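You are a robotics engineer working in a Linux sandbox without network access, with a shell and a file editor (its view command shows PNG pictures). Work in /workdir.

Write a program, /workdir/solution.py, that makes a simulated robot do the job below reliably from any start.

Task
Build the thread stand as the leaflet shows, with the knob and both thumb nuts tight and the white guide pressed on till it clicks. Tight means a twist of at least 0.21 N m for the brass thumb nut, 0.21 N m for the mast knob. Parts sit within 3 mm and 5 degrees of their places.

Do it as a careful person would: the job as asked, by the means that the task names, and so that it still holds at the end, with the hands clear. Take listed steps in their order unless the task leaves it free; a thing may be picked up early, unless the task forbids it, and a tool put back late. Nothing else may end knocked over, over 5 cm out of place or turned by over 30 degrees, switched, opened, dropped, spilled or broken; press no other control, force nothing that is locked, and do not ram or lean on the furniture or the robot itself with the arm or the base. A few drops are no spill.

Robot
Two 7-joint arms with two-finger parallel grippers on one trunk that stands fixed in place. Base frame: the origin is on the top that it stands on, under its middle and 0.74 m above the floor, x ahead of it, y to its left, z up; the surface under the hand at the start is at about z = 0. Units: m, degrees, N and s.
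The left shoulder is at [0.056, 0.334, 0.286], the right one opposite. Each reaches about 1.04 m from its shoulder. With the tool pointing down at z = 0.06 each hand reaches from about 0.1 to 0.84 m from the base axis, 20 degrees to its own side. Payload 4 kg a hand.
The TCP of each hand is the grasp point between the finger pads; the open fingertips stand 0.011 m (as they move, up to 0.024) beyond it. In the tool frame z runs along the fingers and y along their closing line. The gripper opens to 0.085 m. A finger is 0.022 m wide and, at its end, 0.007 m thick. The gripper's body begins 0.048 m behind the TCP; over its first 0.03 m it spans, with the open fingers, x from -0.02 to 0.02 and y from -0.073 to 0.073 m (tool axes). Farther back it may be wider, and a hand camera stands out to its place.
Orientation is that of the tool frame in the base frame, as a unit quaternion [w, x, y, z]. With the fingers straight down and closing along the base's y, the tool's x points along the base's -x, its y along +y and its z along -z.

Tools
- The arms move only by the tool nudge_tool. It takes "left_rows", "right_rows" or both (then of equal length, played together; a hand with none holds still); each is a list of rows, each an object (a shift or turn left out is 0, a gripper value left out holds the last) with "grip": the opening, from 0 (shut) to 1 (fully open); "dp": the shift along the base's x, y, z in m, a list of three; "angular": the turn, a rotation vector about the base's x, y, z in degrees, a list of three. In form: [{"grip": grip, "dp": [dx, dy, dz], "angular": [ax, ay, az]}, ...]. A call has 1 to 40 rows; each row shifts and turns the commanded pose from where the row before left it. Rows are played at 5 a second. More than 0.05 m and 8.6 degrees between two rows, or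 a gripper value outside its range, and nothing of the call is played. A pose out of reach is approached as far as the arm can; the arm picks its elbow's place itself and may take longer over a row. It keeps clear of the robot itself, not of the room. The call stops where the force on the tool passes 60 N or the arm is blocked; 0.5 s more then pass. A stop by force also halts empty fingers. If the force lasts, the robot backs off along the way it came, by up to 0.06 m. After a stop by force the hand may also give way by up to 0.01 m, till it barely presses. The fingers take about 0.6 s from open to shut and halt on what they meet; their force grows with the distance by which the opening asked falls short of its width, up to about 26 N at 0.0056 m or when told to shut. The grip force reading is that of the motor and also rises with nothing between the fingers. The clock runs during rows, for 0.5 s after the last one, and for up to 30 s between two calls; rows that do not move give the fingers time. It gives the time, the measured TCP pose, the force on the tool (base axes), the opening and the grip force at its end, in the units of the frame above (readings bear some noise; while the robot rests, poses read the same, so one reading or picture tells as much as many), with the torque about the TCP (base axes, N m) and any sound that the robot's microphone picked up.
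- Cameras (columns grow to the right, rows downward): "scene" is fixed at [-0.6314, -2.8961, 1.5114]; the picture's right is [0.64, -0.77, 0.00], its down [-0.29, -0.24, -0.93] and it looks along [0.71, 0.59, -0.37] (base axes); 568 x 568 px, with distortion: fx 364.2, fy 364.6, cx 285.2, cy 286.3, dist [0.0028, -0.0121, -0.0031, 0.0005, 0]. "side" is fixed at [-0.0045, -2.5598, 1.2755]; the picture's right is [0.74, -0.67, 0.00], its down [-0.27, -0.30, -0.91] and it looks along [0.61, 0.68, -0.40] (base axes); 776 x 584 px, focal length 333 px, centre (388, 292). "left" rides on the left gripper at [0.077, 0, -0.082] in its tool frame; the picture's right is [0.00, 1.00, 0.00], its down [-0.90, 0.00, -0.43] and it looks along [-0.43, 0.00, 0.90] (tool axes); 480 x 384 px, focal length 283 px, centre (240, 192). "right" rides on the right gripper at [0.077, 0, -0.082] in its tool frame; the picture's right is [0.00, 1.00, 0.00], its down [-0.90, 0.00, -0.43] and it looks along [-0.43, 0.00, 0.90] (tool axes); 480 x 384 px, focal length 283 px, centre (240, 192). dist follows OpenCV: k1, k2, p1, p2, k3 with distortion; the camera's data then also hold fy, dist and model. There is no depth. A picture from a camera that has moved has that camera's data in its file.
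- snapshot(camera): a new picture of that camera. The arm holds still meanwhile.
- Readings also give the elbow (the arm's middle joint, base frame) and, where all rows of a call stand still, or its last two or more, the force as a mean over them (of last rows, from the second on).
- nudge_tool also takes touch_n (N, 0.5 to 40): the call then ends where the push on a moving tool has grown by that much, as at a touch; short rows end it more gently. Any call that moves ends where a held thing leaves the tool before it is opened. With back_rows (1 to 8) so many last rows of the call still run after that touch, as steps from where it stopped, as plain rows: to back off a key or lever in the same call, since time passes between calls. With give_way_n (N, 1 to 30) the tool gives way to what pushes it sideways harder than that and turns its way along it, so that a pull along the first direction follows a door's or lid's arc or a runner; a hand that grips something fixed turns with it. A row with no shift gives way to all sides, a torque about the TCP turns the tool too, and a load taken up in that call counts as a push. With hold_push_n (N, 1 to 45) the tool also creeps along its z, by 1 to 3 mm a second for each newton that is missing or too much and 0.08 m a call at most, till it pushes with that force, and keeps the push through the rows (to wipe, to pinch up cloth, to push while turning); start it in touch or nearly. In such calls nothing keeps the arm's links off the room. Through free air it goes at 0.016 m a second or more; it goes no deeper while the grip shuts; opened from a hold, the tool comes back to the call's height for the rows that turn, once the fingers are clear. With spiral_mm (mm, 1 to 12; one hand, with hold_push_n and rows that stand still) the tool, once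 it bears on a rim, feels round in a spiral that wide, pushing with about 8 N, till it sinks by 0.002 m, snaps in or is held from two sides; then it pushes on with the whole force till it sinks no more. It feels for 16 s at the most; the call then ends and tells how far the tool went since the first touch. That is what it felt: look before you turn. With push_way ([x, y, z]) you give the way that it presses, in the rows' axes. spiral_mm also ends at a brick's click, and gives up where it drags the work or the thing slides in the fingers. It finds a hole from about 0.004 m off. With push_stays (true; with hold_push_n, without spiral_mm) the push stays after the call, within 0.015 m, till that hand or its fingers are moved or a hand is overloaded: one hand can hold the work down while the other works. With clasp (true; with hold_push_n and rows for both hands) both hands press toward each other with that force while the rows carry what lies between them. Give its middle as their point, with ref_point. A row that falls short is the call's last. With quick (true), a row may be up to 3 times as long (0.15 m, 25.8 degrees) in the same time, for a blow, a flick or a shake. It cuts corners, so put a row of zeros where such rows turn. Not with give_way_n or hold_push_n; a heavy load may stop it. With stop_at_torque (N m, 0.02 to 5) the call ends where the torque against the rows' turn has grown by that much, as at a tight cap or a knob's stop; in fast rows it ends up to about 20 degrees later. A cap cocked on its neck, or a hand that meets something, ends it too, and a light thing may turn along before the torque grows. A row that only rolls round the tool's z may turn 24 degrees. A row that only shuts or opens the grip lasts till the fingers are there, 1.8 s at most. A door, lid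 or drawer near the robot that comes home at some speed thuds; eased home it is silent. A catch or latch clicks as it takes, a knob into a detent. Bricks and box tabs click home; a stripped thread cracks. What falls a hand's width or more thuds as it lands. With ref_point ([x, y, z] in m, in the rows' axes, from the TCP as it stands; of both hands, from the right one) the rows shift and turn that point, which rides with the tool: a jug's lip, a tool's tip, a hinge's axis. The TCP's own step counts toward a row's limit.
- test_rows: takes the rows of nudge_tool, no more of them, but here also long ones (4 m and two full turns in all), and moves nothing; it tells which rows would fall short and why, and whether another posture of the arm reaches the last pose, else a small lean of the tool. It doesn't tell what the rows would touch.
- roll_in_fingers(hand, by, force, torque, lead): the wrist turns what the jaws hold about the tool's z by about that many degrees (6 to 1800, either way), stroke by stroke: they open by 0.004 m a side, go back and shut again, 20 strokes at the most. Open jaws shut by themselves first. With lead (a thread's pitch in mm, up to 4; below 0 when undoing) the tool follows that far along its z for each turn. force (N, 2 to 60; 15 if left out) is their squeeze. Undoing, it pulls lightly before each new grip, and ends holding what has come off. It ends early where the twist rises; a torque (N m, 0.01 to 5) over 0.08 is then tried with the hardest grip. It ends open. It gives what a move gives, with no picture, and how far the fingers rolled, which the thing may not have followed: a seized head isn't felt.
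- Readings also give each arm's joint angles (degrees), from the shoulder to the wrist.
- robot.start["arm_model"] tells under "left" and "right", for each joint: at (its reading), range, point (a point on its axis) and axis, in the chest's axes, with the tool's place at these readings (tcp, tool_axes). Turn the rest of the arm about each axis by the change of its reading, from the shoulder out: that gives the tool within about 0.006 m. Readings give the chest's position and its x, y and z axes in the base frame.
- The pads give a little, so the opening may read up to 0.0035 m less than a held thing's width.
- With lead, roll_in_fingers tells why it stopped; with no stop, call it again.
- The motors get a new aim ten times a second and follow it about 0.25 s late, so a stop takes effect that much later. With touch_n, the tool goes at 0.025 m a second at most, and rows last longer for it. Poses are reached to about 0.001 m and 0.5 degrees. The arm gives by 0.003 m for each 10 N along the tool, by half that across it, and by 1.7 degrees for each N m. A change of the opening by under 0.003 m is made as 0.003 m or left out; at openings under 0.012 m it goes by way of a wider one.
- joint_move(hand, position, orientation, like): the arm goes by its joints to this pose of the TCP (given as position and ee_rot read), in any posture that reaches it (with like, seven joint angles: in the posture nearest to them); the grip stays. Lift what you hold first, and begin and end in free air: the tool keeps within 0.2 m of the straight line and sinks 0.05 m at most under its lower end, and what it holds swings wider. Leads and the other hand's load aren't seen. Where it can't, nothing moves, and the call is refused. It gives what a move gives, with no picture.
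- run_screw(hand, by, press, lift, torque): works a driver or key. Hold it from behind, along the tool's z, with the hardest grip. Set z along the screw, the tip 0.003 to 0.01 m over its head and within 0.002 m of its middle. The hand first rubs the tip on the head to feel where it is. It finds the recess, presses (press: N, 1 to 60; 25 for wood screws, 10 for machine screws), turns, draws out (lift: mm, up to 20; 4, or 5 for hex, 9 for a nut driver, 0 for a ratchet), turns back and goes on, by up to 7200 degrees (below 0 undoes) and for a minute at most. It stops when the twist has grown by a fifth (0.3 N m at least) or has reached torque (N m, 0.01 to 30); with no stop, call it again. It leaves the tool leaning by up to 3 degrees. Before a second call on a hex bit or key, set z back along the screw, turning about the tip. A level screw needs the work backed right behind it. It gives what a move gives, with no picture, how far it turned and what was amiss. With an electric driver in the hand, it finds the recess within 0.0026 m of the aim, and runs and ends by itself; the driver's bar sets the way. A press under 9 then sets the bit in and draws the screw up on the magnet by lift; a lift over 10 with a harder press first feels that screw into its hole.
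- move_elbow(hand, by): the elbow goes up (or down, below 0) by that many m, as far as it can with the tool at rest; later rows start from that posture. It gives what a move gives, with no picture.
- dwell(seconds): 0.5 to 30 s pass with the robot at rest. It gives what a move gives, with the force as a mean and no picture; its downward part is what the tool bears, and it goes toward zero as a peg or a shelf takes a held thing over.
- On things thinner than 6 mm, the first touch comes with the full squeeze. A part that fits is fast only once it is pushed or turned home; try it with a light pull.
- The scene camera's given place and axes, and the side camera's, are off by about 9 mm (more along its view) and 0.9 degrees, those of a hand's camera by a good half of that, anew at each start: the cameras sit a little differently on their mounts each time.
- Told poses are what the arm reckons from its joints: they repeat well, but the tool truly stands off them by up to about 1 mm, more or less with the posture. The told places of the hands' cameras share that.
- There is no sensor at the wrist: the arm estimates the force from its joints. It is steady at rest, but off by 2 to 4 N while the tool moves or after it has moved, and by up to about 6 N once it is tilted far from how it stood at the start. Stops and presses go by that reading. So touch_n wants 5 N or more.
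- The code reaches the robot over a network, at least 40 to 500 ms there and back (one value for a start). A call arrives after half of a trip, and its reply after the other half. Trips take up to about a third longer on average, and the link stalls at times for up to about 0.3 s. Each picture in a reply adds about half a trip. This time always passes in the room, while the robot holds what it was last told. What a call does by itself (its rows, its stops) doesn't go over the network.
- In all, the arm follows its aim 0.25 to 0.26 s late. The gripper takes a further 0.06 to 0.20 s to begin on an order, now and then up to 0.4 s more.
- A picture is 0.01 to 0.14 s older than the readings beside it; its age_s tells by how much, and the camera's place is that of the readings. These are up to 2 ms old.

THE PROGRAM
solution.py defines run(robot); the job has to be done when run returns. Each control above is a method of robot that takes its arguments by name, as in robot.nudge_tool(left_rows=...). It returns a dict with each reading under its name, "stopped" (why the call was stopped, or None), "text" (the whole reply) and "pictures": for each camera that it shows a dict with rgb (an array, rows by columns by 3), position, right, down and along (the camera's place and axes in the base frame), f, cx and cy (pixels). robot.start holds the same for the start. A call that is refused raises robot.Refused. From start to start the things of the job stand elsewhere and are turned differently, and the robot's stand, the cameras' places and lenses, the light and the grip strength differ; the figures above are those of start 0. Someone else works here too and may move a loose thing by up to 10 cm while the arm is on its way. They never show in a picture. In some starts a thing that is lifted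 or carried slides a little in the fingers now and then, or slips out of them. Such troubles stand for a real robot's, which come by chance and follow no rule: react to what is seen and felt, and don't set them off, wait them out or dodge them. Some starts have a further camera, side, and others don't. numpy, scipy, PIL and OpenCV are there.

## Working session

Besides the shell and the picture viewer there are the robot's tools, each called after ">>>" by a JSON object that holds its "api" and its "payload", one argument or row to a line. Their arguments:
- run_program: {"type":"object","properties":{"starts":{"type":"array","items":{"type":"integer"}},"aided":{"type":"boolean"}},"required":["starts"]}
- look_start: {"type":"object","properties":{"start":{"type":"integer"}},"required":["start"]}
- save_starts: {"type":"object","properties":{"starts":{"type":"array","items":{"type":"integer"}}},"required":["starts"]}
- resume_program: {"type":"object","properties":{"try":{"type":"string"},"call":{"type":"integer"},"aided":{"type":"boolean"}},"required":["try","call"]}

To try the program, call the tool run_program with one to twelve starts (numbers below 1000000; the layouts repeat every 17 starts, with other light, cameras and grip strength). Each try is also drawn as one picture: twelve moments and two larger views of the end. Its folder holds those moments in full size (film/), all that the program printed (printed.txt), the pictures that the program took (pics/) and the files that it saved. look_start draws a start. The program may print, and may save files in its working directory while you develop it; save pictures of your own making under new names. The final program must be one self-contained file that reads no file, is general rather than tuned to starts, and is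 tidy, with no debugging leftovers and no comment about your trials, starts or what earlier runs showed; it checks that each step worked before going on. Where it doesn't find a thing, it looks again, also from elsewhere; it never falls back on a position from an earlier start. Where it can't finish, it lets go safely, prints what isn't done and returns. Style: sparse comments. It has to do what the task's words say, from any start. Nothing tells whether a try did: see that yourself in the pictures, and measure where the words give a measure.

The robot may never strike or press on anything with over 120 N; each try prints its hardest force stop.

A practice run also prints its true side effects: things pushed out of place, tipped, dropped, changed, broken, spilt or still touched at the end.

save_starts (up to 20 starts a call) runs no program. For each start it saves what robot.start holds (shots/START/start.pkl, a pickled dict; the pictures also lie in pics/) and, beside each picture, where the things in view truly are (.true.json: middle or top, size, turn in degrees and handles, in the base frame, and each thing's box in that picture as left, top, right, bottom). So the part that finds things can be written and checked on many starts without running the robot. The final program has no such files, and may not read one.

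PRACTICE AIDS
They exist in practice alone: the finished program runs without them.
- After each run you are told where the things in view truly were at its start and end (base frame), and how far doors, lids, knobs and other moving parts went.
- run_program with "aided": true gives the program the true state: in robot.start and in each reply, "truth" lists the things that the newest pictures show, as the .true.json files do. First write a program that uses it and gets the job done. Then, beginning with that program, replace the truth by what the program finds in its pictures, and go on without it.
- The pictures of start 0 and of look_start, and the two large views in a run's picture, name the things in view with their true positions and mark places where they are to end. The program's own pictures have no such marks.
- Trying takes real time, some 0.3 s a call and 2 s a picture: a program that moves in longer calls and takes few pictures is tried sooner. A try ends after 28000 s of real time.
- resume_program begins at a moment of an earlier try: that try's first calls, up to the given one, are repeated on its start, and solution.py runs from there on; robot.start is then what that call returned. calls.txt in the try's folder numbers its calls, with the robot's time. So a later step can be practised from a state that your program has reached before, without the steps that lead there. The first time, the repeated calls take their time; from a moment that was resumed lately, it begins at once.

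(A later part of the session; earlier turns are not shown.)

```bash
cd /workdir && cat src/g_space.py src/h_plan.py src/i_scout.py
```

```text
# ---------------------------------------------------------------- room to move

def beads(a, b, radius):
    return np.linspace([*a, radius], [*b, radius], 2 + int(norm(np.subtract(a, b)) / 0.025))


def leg(a, b, step):
    return np.linspace(a, b, 2 + int(abs(b - a).max() / step))[1:]


def hand_boxes(width, opening=None):
    return Boxes(fingers(width, opening or width) + HAND_BODY)


class Space:
    """What one arm has to keep clear of, with the other arm at other_pose."""

    def __init__(self, bench, arm, other, other_pose, *but):
        self.bench, self.arm = bench, arm
        tool, elbow, wrist = other.frames(other.posture(other_pose))
        self.points = np.vstack([np.zeros(3)] + [t.pose(t.shape.skin) for t in bench.things(*but)])
        cells, self.cell_of = np.unique(np.round(self.points / 0.03), axis=0, return_inverse=True)
        self.cells, self.cell_of = cells * 0.03, self.cell_of.ravel()
        self.robot = np.vstack([beads((0, 0, 0), (0, 0, 1), 0.03), beads((-0.04, 0, 0.05), (0.04, 0, 0.05), 0.05),
                                beads(other.shoulder * [1, 1, 0], other.shoulder, 0.055), beads(other.shoulder, elbow, 0.07),
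                                beads(elbow, wrist, 0.07), beads(wrist, tool.p, 0.1)])
        tall = self.cells[self.cells[:, 2] > 0.1]
        self.tall = np.vstack([self.robot, np.c_[tall, np.full(len(tall), 0.015)]])
        self.foot = beads(arm.shoulder * [1, 1, 0], arm.shoulder, 0.052)

    def gap(self, frame, boxes, balls):
        corners = frame(boxes.corners)
        least = min((corners[..., 2] - self.bench.floor(corners)).min() + 2 * MM,
                    (boxes.gaps(frame.local(balls[:, :3])) - balls[:, 3]).min(), 0.02)
        near = ((self.cells > corners.min((0, 1)) - 0.035) & (self.cells < corners.max((0, 1)) + 0.035)).all(1)
        if least > 0 and near.any():
            near[near] = boxes.gaps(frame.local(self.cells[near])) < least + 0.026
            least = boxes.gaps(frame.local(self.points[near[self.cell_of]])).min(initial=least)
        return least

    def room(self, q, hand, load=None):
        """The least distance from the arm in posture q, and from its load, to anything else; 2 cm at most."""
        tool, elbow, wrist = self.arm.frames(q)
        balls = np.vstack([self.robot, self.foot, beads(self.arm.shoulder, elbow, 0.05)])
        least = self.gap(tool, hand, balls)
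        for a, b in ((self.arm.shoulder, elbow), (elbow, wrist)) if least > 0 else ():
            P = self.tall[:, :3] - a
            along = (P @ (b - a) / norm(b - a) ** 2).clip(0, 1)
            least = min(least, (norm(P - along[:, None] * (b - a)) - self.tall[:, 3]).min() - 0.05)
        if load:
            least = min(least, self.gap(tool * load[0], load[1], balls))
        return least

    def allows(self, pose, hand, margin, load=None):
        return self.arm.reaches(pose) and self.room(self.arm.posture(pose), hand, load) >= margin

    def lifted(self, q, height):
        tool, _, wrist = self.arm.frames(q)
        rise = max(0, height - tool.p[2])
        out, z = (wrist - self.arm.shoulder) * [1, 1, 0], wrist[2] + rise - self.arm.shoulder[2]
        excess = max(0, norm(out) - np.sqrt(max(0.01, 0.72 ** 2 - z * z)))
        new = self.arm.posture(tool.shifted(rise * EZ - excess * unit(out)))
        return (q + wrap(new - q)).clip(np.minimum(q, LIMITS[:, 0]), np.maximum(q, LIMITS[:, 1]))

    def route(self, first, goal, hand, load=None, lowest=0):
        """Poses that lead from posture first to goal, over or round whatever is in the way; None if there are none."""
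        last = self.arm.posture(goal)
        ends = [(self.arm.frames(q)[0].p, min(self.room(q, hand, load), 0.004) - MM) for q in (first, last)]

        def free(a, b, flare=0.03):
            path = leg(a, b, 2.4)
            for k in sorted(range(len(path)), key=lambda k: -(k & -k)):
                p = self.arm.frames(path[k])[0].p
                if self.room(path[k], hand, load) < min(0.016, *[gap + flare * norm(p - end) for end, gap in ends]):
                    return False
            return True

        lowest = max(lowest, min(p[2] for p, _ in ends))
        heights = [lowest] + [h for h in (0.1, 0.13, 0.16, 0.2, 0.24, 0.29, 0.35, 0.42, 0.5) if h > lowest]
        arches = [[first, self.lifted(first, h), self.lifted(last, h), last] for h in heights]
        stops = next((a for flare in (0.25, 0.03) for a in arches if all(free(a[k], a[k + 1], flare) for k in (1, 0, 2))), None)
        stops = stops or self.detour(arches, free)
        if not stops:
            return None
        path = np.vstack([[first] * 6, *[leg(a, b, 1.2) for a, b in zip(stops, stops[1:])], [last] * 6])
        poses = [self.arm.frames(path[k:k + 7].mean(0))[0] for k in range(len(path) - 6)]
        rows = poses[:1]
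        for pose, following in zip(poses[1:], poses[2:]):
            if norm(following.p - rows[-1].p) > 0.045 or following.degrees_to(rows[-1]) > 8.3:
                rows.append(pose)
        return rows[1:] + [goal]

    def detour(self, arches, free):
        """Grows a tree of postures from either end till the two meet, and cuts the corners of that way."""
        first, last, random = arches[0][0], arches[0][3], np.random.default_rng(0)
        trees = [[[end]] + [[end, a[k]] for a in arches if free(end, a[k])] for end, k in ((first, 1), (last, 2))]

        def nearest(tree, q):
            return min(tree, key=lambda path: norm((path[-1] - q) * [3, 3, 2, 1, 1.5, 0.3]))

        for k in range(3000):
            aim = (first + random.uniform(-0.2, 1.2) * (last - first) + random.normal(0, 30, 6)).clip(*LIMITS.T)
            path = nearest(trees[k % 2], aim)
            q = path[-1] + (aim - path[-1]) * min(1, random.uniform(4, 25) / abs(aim - path[-1]).max())
            u, v, z = self.bench.board.local(self.arm.frames(q)[0].p)
            if -0.7 < u < 0.5 and -0.45 < v < 0.35 and z < 0.5 and free(path[-1], q):
                trees[k % 2].append(path + [q])
                rest = nearest(trees[1 - k % 2], q)
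                if free(q, rest[-1]):
                    way, stops = (path + [q] + rest[::-1])[::-1 if k % 2 else 1], [0]
                    while stops[-1] < len(way) - 1:
                        ahead = range(len(way) - 1, stops[-1] + 1, -1)
                        stops.append(next((j for j in ahead if free(way[stops[-1]], way[j], 0.25)), stops[-1] + 1))
                    return [way[j] for j in stops]

    def vantages(self, target, distance, heading=None, slant=0):
        """Poses from which the camera sees target over the fingers, the handiest first."""
        now, found = self.arm.present_posture(), []
        for yaw, tilt in grid(np.arange(0, 360, 15), (0, 15, 30, 45, -15, -30)):
            R = turn(EZ, yaw + (heading or 0)) @ DOWN @ turn(EY, tilt)
            pose = Pose(target - R @ (LENS.p + distance * turn(EY, -15) @ EZ), R)
            if self.arm.reaches(pose):
                effort = abs(self.arm.posture(pose) - now).max() if heading is None else 2 * abs(wrap(yaw))
                found.append((effort + 2 * abs(tilt - slant), pose))
        for _, pose in sorted(found, key=lambda f: f[0]):
            if self.allows(pose, hand_boxes(FULL_OPENING), 0.018):
                yield pose


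# ---------------------------------------------------------------- grasps

# Where on a finger's pad a part may be held, the best first: mm across the finger and back from its tip.
PAD_POINTS = [(0, 10), (0, 7), (0, 4.5), (5, 6), (-5, 6), (0, 3), (7, 4), (-7, 4), (8, 3), (-8, 3), (0, 1.4)]
HOVER = 0.014


class Grasp:
    """A way to hold a part: the tool's pose in the part's frame, tilted from its axis about the closing line."""

    def __init__(self, kind, height, tilt, across, depth):
        skin, R = kind.shape.skin, DOWN @ turn(EY, tilt)
        nominal = np.ptp(skin[abs(skin[:, 2] - height) < 2 * MM, 1])
        self.tilt, tip = tilt, fingertip(nominal)
        self.tool = Pose(height * EZ - R @ [across * MM, 0, tip - depth * MM], R)
        x, y, z = self.tool.local(skin).T
        self.width = 2 * abs(y[(abs(x) < 11.5 * MM) & (z < tip + 0.5 * MM)]).max(initial=0)
        self.opening, self.loose = min(FULL_OPENING, self.width + 14 * MM), self.width + 9 * MM
        self.back = max(0.045, tip - z.min() + 0.02)
        self.taking, self.letting_go = hand_boxes(self.width, self.opening), hand_boxes(self.width, self.loose)
        self.mishaps = 0
        self.sound = abs(self.width - nominal) < 3.5 * MM and hand_boxes(self.width + 2 * MM).gaps(np.c_[x, y, z]).min() > 0

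    def moved_to(self, tool):
        grasp = copy.copy(self)
        grasp.tool = tool
        return grasp


@functools.cache
def grasps(kind):
    """All sound grasps of a kind with their costs, the best first."""
    options = [(0.3 * abs(tilt) + 3 * k + 8 * h, Grasp(kind, height, tilt, *point)) for tilt in range(-135, 136, 15)
               for h, height in enumerate(kind.holds) for k, point in enumerate(PAD_POINTS) if tilt or not point[0]]
    return sorted((option for option in options if option[1].sound), key=lambda option: option[0])


class Goal:
    """Where a part is to go: its pose, the height at which it meets its post, and how far it may be let fall."""

    def __init__(self, pose, entry=None):
        self.pose, self.final = pose, entry is not None
        self.rise = entry - pose.p[2] if self.final else 0.01
        self.drops = [drop * MM for drop in (0.5, 3, 7, 12) if drop * MM < max(MM, self.rise - 0.025)]


def spins(kind, pose):
    """The poses in which the part looks the same."""
    if kind.turns:
        return [pose * at(0, 0, 0, yaw) for yaw in np.arange(0, 360, 360 / kind.turns)]
    tilt = angle(pose.z, EZ)
    R = turn(EZ, bearing(pose.z)) @ turn(EY, tilt) if tilt > 5 else swing(EZ, pose.z)
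    return [Pose(pose.p, R @ turn(EZ, yaw)) for yaw in np.arange(0, 360, 10)]


def easiest(space, poses, grasp, hand, clearance, rise, posture, spare=0):
    """Of the part's poses, the one that leaves the hand most room, also upward and backward, for least turning."""
    arm, options = space.arm, []
    for pose in poses:
        tool = pose * grasp.tool
        slope = angle(tool.z, -EZ)
        if slope < 70 and abs(tool.R[2, 1]) < 0.7 and arm.reaches(tool):
            q = arm.posture(tool)
            strain = (8 - np.minimum(q - LIMITS[:, 0], LIMITS[:, 1] - q)).clip(0).sum()
            strain += 0.2 * max(0, spare + q[5] - LIMITS[5, 1])
            options.append((0.3 * slope + 0.04 * abs(q - posture).max() + strain, q, pose, tool))
    best = np.inf, None, None
    for effort, q, pose, tool in sorted(options, key=lambda option: option[0]):
        if effort >= best[0]:
            break
        room = space.room(q, hand)
        cost = effort + 2.5 * max(0, 10 - room / MM)
        ways = (share * way for way in (-grasp.back * tool.z, rise * EZ) for share in (1, 0.6, 0.3))
        if room >= clearance and cost < best[0] and all(space.allows(tool.shifted(d), hand, clearance) for d in ways):
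            best = cost, pose, q
    return best


def release_for(space, kind, grasp, goal, posture):
    """The cost of bringing a held part to goal, and the part's pose as it is let go."""
    best = np.inf, None
    for drop in goal.drops:
        if 1.5 * drop / MM < best[0]:
            cost, pose, _ = easiest(space, spins(kind, goal.pose.up(drop)), grasp, grasp.letting_go, MM,
                                    goal.rise + HOVER - drop, posture, 300 * (kind.screwed and goal.final))
            best = min(best, (cost + 1.5 * drop / MM, pose), key=lambda option: option[0])
    return best


class Plan:
    def __init__(self, cost, arm, grasp, pick, goal):
        self.cost, self.arm, self.grasp, self.pick, self.goal = cost, arm, grasp, pick, goal
        self.standoff = pick.shifted(-grasp.back * pick.z)


def plan_move(spaces, kind, pose, goal):
    """The easiest way for one of the arms to take a part from pose to goal; None if there is none."""
    best = None
    for cost, grasp in grasps(kind):
        if best and cost > best.cost - 15:
            break
        cost += 10 * grasp.mishaps
        if kind.screwed and goal.final and grasp.tilt or abs(angle(goal.pose.z, EZ) - abs(grasp.tilt)) > 65:
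            continue
        for space in spaces:
            taking, spun, q = easiest(space, spins(kind, pose), grasp, grasp.taking, 3 * MM, 0.03, space.arm.present_posture())
            total = cost + taking + release_for(space, kind, grasp, goal, q)[0] if spun else np.inf
            total += 4 * (space is not spaces[0])
            if total < (best.cost if best else np.inf):
                best = Plan(total, space.arm, grasp, spun * grasp.tool, goal)
    return best


def resting_places(bench, thing, tilt):
    """Level places with room round them where a part may be put down at this tilt, the best first."""
    shape, board = thing.shape, bench.board
    cells = grid(np.arange(-40, 41), np.arange(-30, 21), [0])
    points = np.vstack([t.pose(t.shape.skin[::9]) for t in bench.things(thing)])
    room = np.array([(norm((points - p)[:, :2]) - 0.4 * points[:, 2]).min() for p in board(cells / 100)]).reshape(81, 51)
    cells = grid(np.arange(-30, 31, 2), np.arange(-22, 11, 2), [0])
    spots, options = board(cells / 100), []
    handy = -0.25 * abs(norm(spots[:, :2]) - 0.5).clip(0.1) - 0.05 * norm(spots - bench.base.pose.p)
    for yaw in np.arange(0, 360, 45) if tilt or thing.kind.turns else [0]:
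        R = board.R @ turn(EZ, yaw) @ turn(EY, tilt)
        foot = np.unique(np.round((shape.skin - shape.middle) @ R.T @ board.R * [100, 100, 0]), axis=0).astype(int)
        under = cells[:, None] + foot
        level = np.ptp(bench.floor(board((under + np.sign(foot)) / 100)), axis=1) == 0
        free = room[(under[..., 0] + 40).clip(0, 80), (under[..., 1] + 30).clip(0, 50)].min(1)
        merit = np.where(level & (free > 0.008), free.clip(max=0.04) + handy - 0.01 * unit(spots) @ R[:, 2], -1)
        for _ in range(2):
            k = merit.argmax()
            options += [(merit[k], Pose(spots[k] - R @ shape.middle, R))] * bool(merit[k] > -1)
            merit[norm(spots - spots[k]) < 0.08] = -1
    return [Goal(bench.settled(shape, pose)) for _, pose in sorted(options, key=lambda option: -option[0])[:8]]


def plan_aside(spaces, thing, goal=None):
    """A move to a resting place from which the part can go on toward goal."""
    bench, kind = spaces[0].bench, thing.kind
    for tilt in kind.asides:
        for rest in resting_places(bench, thing, tilt):
            first = plan_move(spaces, kind, thing.pose, rest)
            then = rest.pose if tilt > 45 else bench.settled(kind.shape, rest.pose * Pose(R=turn(EY, -tilt)))
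            onward = [goal] if tilt < 45 or not kind.screwed else resting_places(bench, thing, 0)[:1]
            if first and (not goal or any(plan_move(spaces, kind, then, g) for g in onward)):
                return first


# ---------------------------------------------------------------- looking about

PARKED = {'right': Pose((0.38, -0.42, 0.3), turn(EZ, -15) @ DOWN), 'left': Pose((0.46, 0.58, 0.34), turn(EZ, 30) @ DOWN)}

# Looks over the bench: the aim (mm from the base's middle, along the board), the distance and the camera's side.
SURVEY = {'right': [(-120, 40, 420, -90), (-400, 30, 400, -90), (-390, -50, 400, 0), (-130, -90, 400, 90),
                    (0, 0, 270, 90), (0, 0, 270, 0), (0, 0, 270, -90)],
          'left': [(40, 60, 420, -90), (300, 140, 400, -90), (310, -60, 400, -45), (190, -110, 400, 180),
                   (0, 0, 270, 180), (0, 0, 270, -90), (0, 0, 270, 0)]}


class Load:
    """A part in a hand; hold is its pose in the tool's frame."""

    def __init__(self, arm, thing, grasp):
        self.arm, self.thing, self.grasp, self.hold, self.width = arm, thing, grasp, grasp.tool.inv(), arm.width

    def slipped(self):
        return self.arm.width < self.width - max(5 * MM, 0.3 * self.width)


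class Scout:
    def __init__(self, robot):
        self.robot, self.bench = robot, Bench()
        self.arms = {hand: Arm(robot, hand) for hand in PARKED}
        self.views, self.load = [], None

    def other(self, arm):
        return self.arms['left' if arm.hand == 'right' else 'right']

    def space(self, arm, *but):
        other = self.other(arm)
        return Space(self.bench, arm, other, PARKED[other.hand], self.load and self.load.thing, *but)

    def travel(self, arm, goal, opening=None):
        """Moves through free air; long ways lead over the top of any cone, wherever it may stand."""
        other = self.other(arm)
        if goal is not PARKED[arm.hand] and norm(other.aim.p - PARKED[other.hand].p) > 0.02:
            self.travel(other, PARKED[other.hand])
        hand, load, hang = hand_boxes(*sorted((arm.width, opening or arm.width))), None, 0.025
        if self.load and self.load.arm is arm:
            load = self.load.hold, self.load.thing.shape.bounds
            hang = max(hang, -(self.load.hold(self.load.thing.shape.hull) @ goal.R[2]).min())
        lowest = (CONE.height + 0.02 + hang) * (norm((goal.p - arm.aim.p)[:2]) > 0.12)
        rows = self.space(arm).route(arm.present_posture(), goal, hand, load, lowest)
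        if rows is None:
            raise Trouble(f'no free way for the {arm.hand} hand')
        stopped = arm.play(rows, opening)
        if arm.reckon() > 8 * MM or stopped:
            raise Trouble(f'the {arm.hand} hand fell short: {stopped}')

    def look(self, arm):
        if self.load:
            self.load.thing.pose = self.load.arm.pose * self.load.hold
        self.views = self.views[-19:] + [arm.look()]
        return self.views[-1]

    def look_at(self, arm, target, distance, heading=None, slant=0):
        for pose in itertools.islice(self.space(arm).vantages(target, distance, heading, slant), 3):
            with reported():
                self.travel(arm, pose, FULL_OPENING)
                return self.look(arm)

    def wake(self):
        """Lifts both hands and brings the arms into the posture that the routes count on."""
        for arm in self.arms.values():
            arm.line(Pose([*arm.aim.p[:2], max(arm.aim.p[2], 0.36)], arm.aim.R))
        for arm in (self.arms['left'], self.arms['right']):
            for R in (turn(EZ, yaw) for yaw in (0, 90, -90)):
                if arm.swing_to(Pose(PARKED[arm.hand].up(0.04).p, R @ PARKED[arm.hand].R)):
                    break
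            self.travel(arm, PARKED[arm.hand])

    def find_board(self):
        arm = self.arms['right']
        for x, y in ((0.45, 0.08), (0.5, -0.2), (0.4, 0.3), (0.25, 0)):
            view = self.look_at(arm, np.array([x, y, 0]), 0.46, 0)
            plate = view and find_plate([view], Pose((x, y, BOARD_TOP)), 0.25)
            if plate:
                away = np.sign(plate.R[:, 1] @ (self.arms['left'].shoulder - plate.p))
                return Pose(plate.p, plate.R * [away, away, 1])
        raise Trouble('the base is not to be seen')

    def survey(self, arm, spots):
        board = self.bench.board
        views = [self.look_at(arm, board([u * MM, v * MM, 0]), distance * MM, bearing(board.R[:, 0]) + side)
                 for u, v, distance, side in spots]
        return [view for view in views if view]

    def get_bearings(self):
        bench = self.bench
        self.wake()
        bench.base.pose = bench.board = bench.rack.pose = bench.stools.pose = self.find_board()
        bench.leaflet.pose = bench.board * Pose((0, 0.225, 0.122), turn(EX, 60))
        plates = []
        for arm in self.arms.values():
            views = self.survey(arm, SURVEY[arm.hand])
            plate, share = calibrate(arm, views, find_plate(views[-3:], bench.base.pose, 0.0) or bench.base.pose)
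            arm.wood = wood_colour(views, plate)
            plates.append(plate)
        bench.base.pose = bench.board = bench.rack.pose = bench.stools.pose = plates[0].toward(plates[1], 0.5)
        bench.leaflet.pose = find_leaflet(self.views, bench.board) or bench.leaflet.pose
```

```bash
cd /workdir && cat src/j_keep.py src/k_handle.py
```

```text
# ---------------------------------------------------------------- keeping track of the parts

class Keeper(Scout):
    def arm_for(self, point):
        return self.arms['left' if self.bench.board.local(point)[0] > -0.05 else 'right']

    def take_stock(self):
        bench = self.bench
        bench.parts = [Thing(kind, bench.board * place, racked=True) for kind, place in RACKED]
        bench.parts += [Thing(kind) for kind in LOOSE]
        hints = [hint for kind in dict.fromkeys(LOOSE) for hint in self.recognise(kind, self.views)]
        for thing in bench.parts:
            if not thing.pose:
                with reported():
                    self.seek(thing, hints)

    def recognise(self, kind, views):
        """Gives the lost parts of a kind the places where the views show one; returns the unsure finds."""
        bench = self.bench
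        kin, others, hints = [t for t in bench.parts if t.kind is kind], bench.things(), []
        finds = [bench.revisit(haunt, views[-1], others) for t in kin if not t.pose for haunt in t.haunts]
        for found in sorted(finds + bench.search(kind, views, others), key=lambda f: -f.score):
            lost = [t for t in kin if not t.pose]
            if lost and all(norm(found.middle - t.middle) > 0.8 * kind.width for t in kin + hints if t.pose):
                if found.score > SURE:
                    lost[0].become(found)
                elif found.score > 0.25:
                    hints.append(found)
        return hints

    def seek(self, thing, hints=()):
        """Looks for a lost part: where it seemed to be, round its last place, then all over the bench."""
        board, kind = self.bench.board, thing.kind
        looks = [(hint.middle, 0.22, None) for hint in hints if hint.kind is kind][:3]
        looks += [(haunt.middle * [1, 1, 0], 0.33, side) for side in (-45, 135) for haunt in thing.haunts[:2]]
        looks += [(board([u, v, 0]), 0.36, side) for side in (-45, 135, 45)
                  for u in (-0.42, -0.15, 0.1, 0.35) for v in (0.09, -0.15)]
        tried = []
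        while looks and not thing.pose:
            target, distance, heading = looks.pop(0)
            arm = self.arm_for(target)
            view = self.look_at(arm, target, distance, heading) or self.look_at(self.other(arm), target, distance, heading)
            for hint in self.recognise(kind, [view])[:2] if view and distance > 0.25 else ():
                if all(norm(hint.middle - place) > 0.02 for place in tried):
                    tried.append(hint.middle)
                    looks.insert(0, (hint.middle, 0.22, None))
            if view and distance < 0.25:
                self.recognise(kind, [view])
        if not thing.pose:
            raise Trouble(f'the {kind.name} is not to be found')

    def watch(self, view, *but):
        """Notices loose parts that have been moved; tells whether any has."""
        bench, moved = self.bench, False
        for thing in bench.parts:
            if not thing.pose or thing.seat or thing.racked or thing in but:
                continue
            kind, others = thing.kind, bench.things(thing)
            if (view.outline(kind.shape, thing.pose, others)[3] > 0.7 and view.cover(kind, thing.pose, 0.2)[0] < 0.2
                    and view.slide(kind.shape, thing.pose, others, 0.15)[0] < 0.4):
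                thing.lose()
                moved = True
            for found in bench.search(kind, [view], bench.things())[:1] if thing.pose and kind.shape is CONE else ():
                if found.score > SURE:
                    thing.become(found)
                    moved = True
        for kind in {thing.kind for thing in bench.parts if not thing.pose}:
            self.recognise(kind, [view])
        return moved

    def check(self, thing, view):
        """Brings a part's pose up to date from a near view; tells whether the view leaves no doubt."""
        kind, others = thing.kind, self.bench.things(thing)
        if thing.racked:
            found = self.bench.revisit(thing, view, others)
            if found.score > SURE - 0.1:
                thing.pose = found.pose
                return True
        fits = self.bench.examine(thing, view)
        if fits[0].score < SURE - 0.05:
            thing.lose()
            self.recognise(kind, [view])
            return False
        moved = norm(fits[0].middle - thing.middle) > 0.012
        thing.become(fits[0])
        rivals = [f for f in fits if f.score > thing.score - 0.08 and angle(f.pose.z, thing.pose.z) > 7]
        return not (moved or rivals or thing.leaning)

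    def inspect(self, thing):
        """Makes sure of how a part lies and of what is round it; returns the arm that looked."""
        heading, slant, sure = None, 0, False
        for _ in range(5):
            if not thing.pose:
                self.seek(thing)
                heading, slant = None, 0
            arm, place = self.arm_for(thing.middle), thing.middle
            look = place, 0.18 + np.ptp(thing.pose(thing.shape.hull), axis=0).max() / 2, heading, slant
            view = self.look_at(arm, *look) or self.look_at(self.other(arm), *look)
            if not view:
                raise Trouble(f'no view of the {thing.kind.name}')
            self.watch(view, thing)
            sure = self.check(thing, view) or slant and thing.pose and norm(thing.middle - place) < 8 * MM
            for cone in [t for t in self.bench.parts if t.shape is CONE and not t.pose and t is not thing]:
                self.seek(cone)
            if sure:
                return view.arm
            heading, slant = bearing(view.tool.R[:, 1]) + 90 - 90 * np.sign(view.arm.roll), -15
        raise Trouble(f'the {thing.kind.name} is not to be made out')


# ---------------------------------------------------------------- taking and putting

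class Handler(Keeper):
    def plan(self, thing, goal, arm, *but):
        spaces = [self.space(a, thing, *but) for a in (arm, self.other(arm))]
        return goal and plan_move(spaces, thing.kind, thing.pose, goal) or plan_aside(spaces, thing, goal)

    def fetch(self, thing, goal):
        """Takes up a part on its way to goal, or else the part that is in its way; tells where that goes next."""
        arm = self.inspect(thing)
        plan = self.plan(thing, goal, arm)
        if plan:
            self.take(thing, plan)
            return plan.goal
        near = [t for t in self.bench.parts if t.pose and not t.seat and t is not thing and norm(t.middle - thing.middle) < 0.22]
        for other in sorted(near, key=lambda t: norm((t.middle - thing.middle)[:2]) - t.middle[2])[:4] if goal else ():
            if self.plan(thing, goal, arm, other) and self.plan(other, None, arm):
                return self.fetch(other, None)
        raise Trouble(f'there is no way to take the {thing.kind.name}')

    def pinpoint(self, thing, view):
        """A part's pose from just before the fingers."""
        kind, others = thing.kind, self.bench.things(thing)
        views = [view] + [v for v in thing.views[:2] if v.arm is view.arm or thing.leaning]
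        if thing.racked:
            pose = fit(kind.shape, thing.pose, views, (1.5, 1.5, 0.5), (0.7, 0.7, 2), others=others)
        else:
            pose = self.bench.refine(kind, thing.pose, views, others, thing.leaning)
        if not kind.turns:
            pose = Pose(pose.p, swing(thing.pose.z, pose.z) @ thing.pose.R)
        if (norm(pose(kind.shape.middle) - thing.middle) > 5 * MM or pose.degrees_to(thing.pose) > 7
                or likeness(kind, pose, [view], others) < 0.3):
            raise Trouble(f'the {kind.name} is not where it was')
        return pose

    def take(self, thing, plan):
        arm, grasp = plan.arm, plan.grasp
        grasp.mishaps += 1
        self.travel(arm, plan.standoff, grasp.opening)
        view = self.look(arm)
        if self.watch(view, thing):
            raise Trouble('something has been moved')
        pose = self.pinpoint(thing, view)
        pick, thing.pose = pose * thing.pose.inv() * plan.pick, pose
        arm.play([pick.shifted(-back * pick.z) for back in np.linspace(grasp.back - 4 * MM, 0, 12)], touch_n=9)
        if norm(arm.pose.p - pick.p) > 3.5 * MM:
            self.withdraw(arm, grasp.back)
            raise Trouble(f'the fingers met something by the {thing.kind.name}')
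        arm.grip(0)
        if not -6 * MM < arm.width - grasp.width < 3 * MM:
            self.withdraw(arm, grasp.back, grasp.opening)
            thing.lose()
            raise Trouble(f'the grip on the {thing.kind.name} is amiss')
        self.load = Load(arm, thing, grasp)
        self.load.hold = self.load.hold.shifted(arm.pose.local(pick.p) * [1, 0, 1])
        thing.leave()
        on_post = norm((thing.middle - plan.goal.pose.p)[:2]) < 0.01
        if arm.line(arm.aim.up(0.03 + on_post * plan.goal.rise), 0.01) or self.load.slipped():
            raise Trouble(f'the {thing.kind.name} did not come up')
        grasp.mishaps -= 1

    def withdraw(self, arm, back, opening=None):
        if opening:
            arm.grip(opening)
        arm.line(arm.aim.shifted(-back * arm.aim.z), 0.015)
        arm.reckon()

    def let_go(self, pose):
        """Opens the fingers on a part that is then to lie at pose, and looks at it from a little way back."""
        load, self.load = self.load, None
        load.thing.pose, load.thing.leaning, load.thing.views = pose, False, []
        self.withdraw(load.arm, load.grasp.back, load.grasp.loose)
        return self.look(load.arm)

    def hover(self, goal):
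        """Brings the load over goal and sees how it sits in the hand; returns the view and the part's pose for letting go."""
        load = self.load
        arm, kind = load.arm, load.thing.kind
        for _ in range(3):
            hold = load.hold
            _, pose = release_for(self.space(arm), kind, load.grasp.moved_to(hold.inv()), goal, arm.present_posture())
            if not pose:
                break
            self.travel(arm, pose.up(goal.pose.p[2] + goal.rise + HOVER - pose.p[2]) * hold.inv())
            view = self.look(arm)
            if load.slipped():
                break
            load.hold = fit_held(kind.shape, hold, view)
            load.thing.pose = arm.pose * load.hold
            if norm(load.hold.inv().p - hold.inv().p) < 3 * MM and load.hold.degrees_to(hold) < 4:
                return view, pose
        raise Trouble(f'the {kind.name} cannot be put down as it is held')

    def lower(self, tool, left):
        """Lowers the tool till it is at that pose or meets something, most gently with that far left to go."""
        arm = self.load.arm
        heights = [arm.aim.p[2] - tool.p[2] - MM]
        while heights[-1] > 0:
            heights.append(max(0, heights[-1] - (1.5 if abs(heights[-1] - left) < 6 * MM else 4) * MM))
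        arm.play([tool.up(h) for h in heights], touch_n=7)
        if self.load.slipped():
            raise Trouble(f'the {self.load.thing.kind.name} slipped out')
        return arm.pose.p[2] - tool.p[2]

    def set_down(self, goal):
        thing = self.load.thing
        view, pose = self.hover(goal)
        if self.watch(view, thing):
            raise Trouble('something has been moved')
        self.lower(pose * self.load.hold.inv(), 0)
        if angle(pose.z, EZ) < 45:
            pose = self.bench.settled(thing.shape, pose.turned(swing(pose.z, EZ), pose.p))
        self.check(thing, self.let_go(pose))

    def recover(self):
        """Frees the hands after a trouble: what one still holds is put down."""
        load = self.load
        for attempt in range(3):
            if not self.load or load.slipped():
                break
            with reported():
                load.arm.line(load.arm.aim.up(0.02), 0.01)
                load.arm.reckon()
                grasp, space = load.grasp.moved_to(load.hold.inv()), self.space(load.arm)
                goals = (goal for tilt in load.thing.kind.asides for goal in resting_places(self.bench, load.thing, tilt)
                         if release_for(space, load.thing.kind, grasp, goal, load.arm.present_posture())[1])
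                for goal in itertools.islice(goals, attempt, attempt + 1):
                    self.set_down(goal)
        if self.load:
            if not load.slipped():
                load.arm.line(Pose([*load.arm.aim.p[:2], 0.03], load.arm.aim.R), 0.005, touch_n=6)
            load.thing.pose, self.load = load.arm.pose * load.hold, None
            load.thing.lose()
            self.withdraw(load.arm, 0.03, load.grasp.opening)
```

```bash
cd /workdir && cat src/l_build.py; cat dev.py; cat wy.py
```

```text
# ---------------------------------------------------------------- screwing

class Screwing:
    """Turns a load that bears on its stud by strokes of the wrist; the TCP is at seat once it is down."""

    def __init__(self, load, space, seat):
        self.load, self.arm, self.seat, self.turned = load, load.arm, seat, 0
        self.low, self.high = (self.free_roll(space, sign) for sign in (-1, 1))

    def free_roll(self, space, sign):
        *q, roll = self.arm.present_posture()
        while sign * roll < STROKE and space.room([*q, roll + 10 * sign], self.load.grasp.letting_go) > 2 * MM:
            roll += 10 * sign
        return np.clip(roll, -STROKE, STROKE)

    def turn(self, degrees, step, **options):
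        start = self.arm.roll
        stopped = self.arm.play(rolls(self.arm.aim, degrees, step), **options)
        self.turned += self.arm.roll - start
        return bool(stopped)

    def stroke(self, start, degrees, step=23.5, sink=0, **options):
        """Takes a new grip at this roll of the wrist and turns; tells whether the twist stopped it."""
        aim = self.arm.aim
        upright = Pose([*self.seat[:2], max(aim.p[2] - sink, self.seat[2])], swing(aim.z, -EZ) @ aim.R)
        back = rolls(upright, start - self.arm.roll)
        self.arm.play([aim, upright, *back, back[-1]], self.load.grasp.loose, 0)
        if self.load.slipped():
            raise Trouble(f'the {self.load.thing.kind.name} has come off')
        return self.turn(degrees, step, **options)

    def holds(self, torque, degrees=42):
        return self.stroke(min(self.arm.roll, self.high - degrees), degrees, 3, stop_at_torque=torque)

    def tighten(self, torque):
        """Whether the load holds against this twist, both before and after a last hard turn."""
        if not self.holds(torque):
            return False
        self.holds(0.5, 21)
        return self.holds(torque)

    def run(self):
        """Tells whether the load is on and tight; one that jams at once is undone again."""
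        span = self.high - self.low
        sink = LEAD * span / 360
        self.arm.push(5, 4)
        self.turn(max(0, self.high - self.arm.roll), 15, hold_push_n=5, stop_at_torque=0.45)
        self.arm.line(self.arm.pose)
        torque = 0.28
        while not (self.stroke(self.low, span, sink=sink, stop_at_torque=torque) and self.tighten(torque)):
            if self.turned > 4200 or span < 60:
                return False
            torque = 0.28 if self.turned < 3000 else 0.23
        if self.turned > 1400:
            return True
        for _ in range(int(self.turned / max(span, 45)) + 2):
            self.stroke(self.high, -span, sink=-sink)
        return False


# ---------------------------------------------------------------- building

class Builder(Handler):
    def __init__(self, robot):
        super().__init__(robot)
        self.built = []

    def true_place(self, view, goal):
        """The shift from where goal is thought to be to where this view shows it."""
        bench = self.bench
        plate = fit(BARE_PLATE, bench.base.pose, [view], (1, 1, 0.5), (0.05, 0.05, 0.2), others=bench.things(bench.base))
        top = goal.pose.up(goal.rise).p
        shift = plate(bench.base.pose.local(top)) - top
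        for mast in [t for t in self.built if t.kind.turns == 4][-1:]:
            seed = mast.pose.shifted(shift)
            seen = fit(mast.shape, seed, [view], (0.7, 0.7, 0.5), (0.5, 0.5, 1), others=bench.things(mast))
            shift = seen(mast.pose.local(top)) - top
        return shift * [1, 1, 0]

    def insert(self, goal):
        """Puts the load on its post or into its socket; a nut or the knob is screwed tight."""
        load = self.load
        arm, kind = load.arm, load.thing.kind
        for _ in range(3):
            view, pose = self.hover(goal)
            if kind.screwed and (angle(load.hold.z, -EZ) > 5 or abs(load.hold(kind.shape.middle)[0]) > 3 * MM):
                raise Trouble(f'the {kind.name} has slid in the fingers')
            pose = pose.shifted(self.true_place(view, goal))
            depth = goal.pose.p[2] + goal.rise - pose.p[2]
            tool = pose * load.hold.inv()
            left = self.lower(tool, depth)
            if kind.screwed:
                if abs(left - depth) < 6 * MM and Screwing(load, self.space(arm), np.r_[pose.p[:2], tool.p[2]]).run():
                    return
            else:
                if left > 3 * MM:
                    arm.push(10, 8, **{'spiral_mm': 4} if left > depth - 5 * MM else {})
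                if arm.pose.p[2] - tool.p[2] < max(3 * MM, depth - 0.012):
                    return
            arm.line(arm.aim.up(tool.p[2] + depth + HOVER - arm.aim.p[2]), 0.005)
            arm.reckon()
        raise Trouble(f'the {kind.name} does not go on')

    def press(self, thing):
        """Presses the guide down with the shut fingertips till it clicks."""
        grasp = grasps(GUIDE)[0][1].moved_to(Pose((0, 0, GUIDE.shape.height + fingertip(0) + 8 * MM), DOWN))
        for arm in sorted(self.arms.values(), key=lambda a: norm(a.pose.p - thing.middle)) * 2:
            _, pose, _ = easiest(self.space(arm), spins(GUIDE, thing.pose), grasp, hand_boxes(0), 3 * MM, 0.03, arm.present_posture())
            if pose and not self.clicked():
                with reported():
                    self.travel(arm, (pose * grasp.tool).up(0.02), 0)
                    arm.line(pose * grasp.tool)
                    for newtons in (6, 22, 32, 44):
                        if not self.clicked():
                            arm.push(newtons, 8)
                    self.withdraw(arm, 0.04)
        if not self.clicked():
            raise Trouble('the guide has not clicked')

    def clicked(self):
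        return any(sound in arm.heard for arm in self.arms.values() for sound in ('snap', 'click'))

    def views_round(self, view, thing):
        """This view and then, as they are asked for, views of the part from other sides."""
        yield view
        for side in (-45, 45, 135):
            yield from filter(None, [self.look_at(view.arm, thing.middle, 0.22, side, 15)])

    def seat_in(self, view, thing, goal):
        """How well the view shows the part on its post, and how high over its place."""
        others, best = self.bench.things(thing), (0, 0)
        for rise in np.arange(0, goal.rise + 2 * MM, 1.5 * MM):
            pose = fit(thing.shape, goal.pose.up(rise), [view], (1, 1, 0.7), (1, 1, 1), others=others, reaches=(2, 1.5))
            best = max(best, (likeness(thing.kind, pose, [view], others) - 0.1 * (rise > 2.5 * MM), pose.p[2] - goal.pose.p[2]))
        return best

    def confirm(self, thing, view, goal):
        """Makes sure from pictures that the part is down on its place."""
        readings = []
        for view in self.views_round(view, thing):
            readings.append(self.seat_in(view, thing, goal))
            if readings[-1][0] > 0.28 and readings[-1][1] < 3.3 * MM:
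                return
        score, rise = max(readings)
        thing.pose, thing.racked = goal.pose.up(rise), True
        if score <= 0.28:
            thing.lose()
        raise Trouble(f'the {thing.kind.name} is not down on its place')

    def skew(self, view, beam):
        """By how many degrees the guide arm is turned from its place."""
        place, others = self.bench.base.pose * beam.seat, self.bench.things(beam)
        for view in self.views_round(view, beam):
            poses = [fit(beam.shape, place * at(0, 0, 0, yaw), [view], (2, 2, 1), (1, 1, 4), others=others, reaches=(5, 3, 2, 1.5))
                     for yaw in range(-12, 13, 3)]
            score, yaw = max((likeness(beam.kind, pose, [view], others), bearing(place.R.T @ pose.R[:, 0])) for pose in poses)
            if score > 0.35:
                return yaw
        raise Trouble('the guide arm is not to be made out')

    def square(self, view, grasp):
        """Tightening the knob twists the masts in their play; this turns them back, by the knob."""
        arm, beam = view.arm, next(t for t in self.built if t.kind is GUIDE_ARM)
        for _ in range(6):
            above = view.tool
            skew = self.skew(view, beam)
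            if abs(skew) < 1.5:
                return
            self.travel(arm, above, grasp.loose)
            arm.line(above.up(-grasp.back), 0.01)
            arm.grip(0)
            arm.play(rolls(arm.aim, skew, 1), stop_at_torque=0.22)
            self.withdraw(arm, grasp.back, grasp.loose)
            view = self.look(arm)
        raise Trouble('the guide arm stands askew')

    def put_on(self, kind, goal):
        """Brings a part of this kind to goal, by way of a resting place if need be; returns it, its grasp and a view of it."""
        for _ in range(12):
            free = [t for t in self.bench.parts if t.kind is kind and not t.seat]
            thing = min(free, key=lambda t: norm(t.middle - goal.pose.p) if t.pose else 0)
            try:
                step = self.fetch(thing, goal)
                if step is not goal:
                    self.set_down(step)
                    continue
                grasp = self.load.grasp
                self.insert(goal)
                view = self.let_go(goal.pose)
                self.confirm(thing, view, goal)
                return thing, grasp, view
            except Trouble as trouble:
                print(trouble)
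                self.recover()
                if not thing.pose and thing.haunts and norm((thing.haunts[-1].middle - goal.pose.p)[:2]) < 0.02:
                    thing.haunts += [Thing(kind, goal.pose.up(rise), racked=True) for rise in (0, goal.rise)]
        raise Trouble(f'the {kind.name} could not be fitted')

    def build_in(self, kind, place, entry):
        thing, grasp, view = self.put_on(kind, Goal(self.bench.base.pose * place, BOARD_TOP + entry * MM))
        thing.seat = place
        if kind is GUIDE:
            self.press(thing)
        if kind is KNOB:
            self.square(view, grasp)
        self.built.append(thing)

    def build(self):
        for step in STEPS[len(self.built):]:
            self.build_in(*step)

    def clear_off(self):
        for arm in self.arms.values():
            try:
                self.travel(arm, PARKED[arm.hand], FULL_OPENING)
            except Trouble:
                self.withdraw(arm, 0.1)


def run(robot):
    builder = Builder(robot)
    try:
        builder.get_bearings()
        builder.take_stock()
        builder.build()
        print('The thread stand is built.')
    except Trouble as trouble:
        print(f'Stopped: {trouble}. Not done:', ', '.join(step[0].name for step in STEPS[len(builder.built):]))
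    builder.clear_off()


# dev only
import pickle, time, base64, traceback
LOG = open('log.txt', 'w')
STATE = None
HOOK = [None]
_print = print
def log(*a): _print(*a, file=LOG, flush=True)
def print(*a): log('!!', *a); _print(f'[{NOW["n"]}]', *[str(x)[:110] for x in a])
NOW = {'n': 0, 'v': 0, 'b': None, 'last': {}, 't': 0}
def uvz(p):
    b = NOW['b'].bench
    return np.round(b.board.local(p) / MM, 1).tolist()
def r1(x): return np.round(x, 1).tolist()
class Proxy:
    def __init__(s, robot, start):
        s.r, s.start, s.Refused = robot, start, robot.Refused
    def __getattr__(s, name):
        f = getattr(s.r, name)
        def call(**k):
            NOW['n'] += 1
            r = f(**k)
            if name != 'snapshot':
                h = k.get('hand') or ('left' if 'left_rows' in k else 'right')
                NOW['last'] = {x: y for x, y in r.items() if x not in ('pictures', 'truth', 'text')}; NOW['t'] = r['t']
                o = {x: y for x, y in k.items() if not x.endswith('_rows') and x not in ('position', 'orientation', 'like', 'hand', 'push_way')}
                ex = {x[:14]: str(y)[:150] if x != 'stopped' else y[11:18] + y[y.find(':'):][:60] for x, y in r.items() if y is not None and not (x.startswith(('left_', 'right_', 'chest')) or 'joints allow' in x or x in ('text', 'truth', 'pictures', 't'))}
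                log(f"   #{NOW['n']} t{r['t']} {h[0]}{len(k.get(h + '_rows', []))} {uvz(r[h + '_position'])} F{r[h + '_force']} w{r[h + '_gripper_width'] * 1e3:.1f} J3,7 {r[h + '_joint angles'][2]:.0f},{r[h + '_joint angles'][6]:.0f} e{r[h + '_elbow'][2]:.2f}", o or '', ex or '')
            return r
        return call
def dump(b):
    P = lambda p: p and (p.p, p.R)
    return dict(board=P(b.bench.board), base=P(b.bench.base.pose), leaflet=P(b.bench.leaflet.pose),
                parts=[(t.kind.name, P(t.pose), t.leaning, t.racked, P(t.seat), [(P(h.pose), h.leaning, h.racked) for h in t.haunts]) for t in b.bench.parts],
                built=[b.bench.parts.index(t) for t in b.built], arms={h: (P(a.mount), a.wood, P(a.aim), a.heard) for h, a in b.arms.items()},
                load=b.load and (b.bench.parts.index(b.load.thing), P(b.load.hold), b.load.arm.hand, b.load.width, [g[1] for g in grasps(b.load.thing.kind)].index(b.load.grasp)),
                now={k: v for k, v in NOW.items() if k != 'b'}, start={k: v for k, v in b.robot.start.items() if k in ('arm_model', 'chest position')})
def restore(b, d):
    P = lambda p: p and Pose(*p)
    kinds = {k.name: k for k in LOOSE + [r[0] for r in RACKED]}
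    B = b.bench; B.board = B.rack.pose = B.stools.pose = P(d['board']); B.base.pose = P(d['base']); B.leaflet.pose = P(d['leaflet']); B.parts = []
    for n, p, le, ra, se, la in d['parts']:
        t = Thing(kinds[n], P(p), le, ra); t.seat = P(se); t.haunts = [Thing(t.kind, P(a), x, y) for a, x, y in la] if isinstance(la, list) else []; B.parts.append(t)
    b.built = [B.parts[i] for i in d['built']]
    for h, (m, w, aim, heard) in d['arms'].items(): a = b.arms[h]; a.mount, a.wood, a.aim, a.heard = P(m), w, P(aim), heard
    if d['load']:
        i, hold, h, w, g = d['load']; b.load = Load(b.arms[h], B.parts[i], grasps(B.parts[i].kind)[g][1]); b.load.hold, b.load.width = P(hold), w
_look = Arm.look
def look(self):
    v = _look(self); NOW['v'] += 1; v.number = NOW['v']
    p = self.shot['pictures'][self.hand]
    pickle.dump(dict(p, rgb=cv2.imencode('.png', np.asarray(p['rgb']))[1], hand=self.hand, tcp=(self.pose.p, self.pose.R), width=self.width, mount=(self.mount.p, self.mount.R), cast=self.wood,
                     truth=self.shot.get('truth'), tag=traceback.extract_stack()[-3].name, t=self.reply['t'], joints=self.joints, extra=dump(NOW['b'])), open(f'v{v.number:03d}.pkl', 'wb'))
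    log(f'   view {v.number} #{NOW["n"]}', traceback.extract_stack()[-3].name)
    return v
Arm.look = look
def wrapm(cls, name, after):
    f = getattr(cls, name) if cls else globals()[name]
    def g(*a, **k):
        t = time.process_time(); r = f(*a, **k); s = after(r, *a, **k)
        if s: log(f' {name}:', s, f'({time.process_time() - t:.0f}s)' if time.process_time() - t > 2 else '')
        return r
    setattr(cls, name, g) if cls else globals().__setitem__(name, g)
def desc(t): return f'{t.kind.name} ' + (f'{uvz(t.middle)} t{angle(t.pose.z, EZ):.0f} s{t.score:.2f}' if t.pose else 'LOST')
def held_truth(v, hold):
    t = NOW['b'].load.thing; c = (v.tool * hold)(t.shape.middle)
    return ' '.join(f"true-est {r1(v.tool.R.T @ (o['centre'] - c) / MM)} tilt {o['tilt']}" for o in v.arm.shot.get('truth') or [] if o['name'] == t.kind.name and norm(o['centre'] - c) < 0.025)
wrapm(Keeper, 'check', lambda r, s, t, v: f'{r} {desc(t)}')
wrapm(Keeper, 'watch', lambda r, s, *a: r and [desc(t) for t in s.bench.parts if not t.pose or t.shape is CONE])
wrapm(Keeper, 'take_stock', lambda r, s: [desc(t) for t in s.bench.parts if not t.racked])
wrapm(Keeper, 'seek', lambda r, s, t, *a: desc(t))
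wrapm(Handler, 'plan', lambda r, *a: f'{r.arm.hand} cost {r.cost:.0f} tilt {r.grasp.tilt} tool {r1(r.grasp.tool.p / MM)} w {r.grasp.width / MM:.1f} to {uvz(r.goal.pose.p)}' if r else 'none')
wrapm(Handler, 'pinpoint', lambda r, s, t, v: f'{r1((r(t.shape.middle) - t.middle) / MM)} {r.degrees_to(t.pose):.1f}deg like {likeness(t.kind, r, [v], s.bench.things(t)):.2f}')
wrapm(None, 'fit_held', lambda r, sh, h, v: f'{r1((r(h.inv().p)) / MM)} {r1(rotation_vector(r.R @ h.R.T))} e{v.agreement(*v.outline(sh, v.tool * r, held=True)[1:3]):.2f} ' + held_truth(v, r))
wrapm(Builder, 'true_place', lambda r, s, *a: r1(r @ s.bench.board.R / MM))
wrapm(Handler, 'lower', lambda r, s, tool, left: f'left {r / MM:.1f} of {left / MM:.1f}, off {r1((s.load.arm.pose.p - tool.p) @ s.bench.board.R / MM)[:2]}')
wrapm(Builder, 'skew', lambda r, *a: f'{r:.1f}')
wrapm(Screwing, 'tighten', lambda r, s, *a: f'{r} turned {s.turned:.0f} range {s.low:.0f} {s.high:.0f}')
wrapm(Builder, 'seat_in', lambda r, *a: f'{r[0]:.2f} {r[1] / MM:.1f}')
_build_in = Builder.build_in
def build_in(self, kind, *a):
    pickle.dump(dump(self), open(f'state{len(self.built)}.pkl', 'wb'))
    log(f'STEP {len(self.built)} {kind.name} after call {NOW["n"]} t{NOW["t"]} cpu {time.process_time():.0f}')
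    if len(self.built) == STOP: raise SystemExit
    _build_in(self, kind, *a)
Builder.build_in = build_in
_init = Builder.__init__
def init(self, robot):
    start = dict(robot.start)
    if STATE:
        d = pickle.loads(base64.b64decode(STATE)); start = {**d['start'], **d['now']['last']}; NOW.update(d['now'])
    _init(self, Proxy(robot, start)); NOW['b'] = self
    if STATE:
        restore(self, d); self.get_bearings = self.take_stock = lambda: None
Builder.__init__ = init
STOP = None
_run = run
def run(robot):
    try:
        if HOOK[0]: HOOK[0](Builder(robot))
        else: _run(robot)
    except SystemExit: pass
    except Exception: log(traceback.format_exc()); _print('CRASH', traceback.format_exc()[-150:])
    log(f'END t{NOW["t"]} calls {NOW["n"]} views {NOW["v"]} cpu {time.process_time():.0f}')
"""replay planning from a logged view: B,th=scene('018s9',17,GUIDE)"""
from rv import *
import mock,time,collections
from t20 import culprit
def scene(run,n,kind=None,uv=(0,0)):
    v=load('runs/'+run.replace('s','_start'),n); B=Builder(mock.Mock(0)); B.bench=v.bench; B.view=v
    for a in B.arms.values(): a.swing_to(PARKED[a.hand])
    B.built=[B.bench.parts[i] for i in v.state['built']]
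    if not kind: return B
    return B,min([t for t in B.bench.parts if t.kind is kind and not t.seat and t.pose],key=lambda t:norm(B.bench.board.local(t.middle)[:2]-np.array(uv)*MM))
def goal_of(B,k): kind,place,entry=STEPS[k]; return Goal(B.bench.base.pose*place,BOARD_TOP+entry*MM)
def why(B,th,pose=None,hand='taking',clear=.003,tilts=None):
    b=B.bench; kind=th.kind; pose=pose or th.pose; spaces=[B.space(a,th) for a in B.arms.values()]
    for tilt in tilts or range(-135,136,15):
        G=[g for c,g in grasps(kind) if g.tilt==tilt]; c=collections.Counter(); best=-1
        for g in G:
            H=getattr(g,hand)
            for sp in spaces:
                a=sp.arm
                for p in spins(kind,pose):
                    tool=p*g.tool
                    if angle(tool.z,-EZ)>70 or abs(tool.R[2,1])>.7 or not a.reaches(tool): continue
                    r=sp.room(a.posture(tool),H); best=max(best,r)
                    if r<clear: x=culprit(b,th,tool,H,None); c[(x.split(':')[0] if int(x.split(':')[1])<=clear*1e3 else 'robot')]+=1
                    elif not all(sp.allows(tool.shifted(d),H,clear) for d in(-g.back*tool.z,.03*EZ)): c['way']+=1
                    else: c[a.hand[0]+'OK']+=1
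        if c or not G: print(' t',tilt,len(G),f'best {best*1e3:.1f}',dict(c.most_common(3)),{k:x for k,x in c.items() if 'OK' in k})
```

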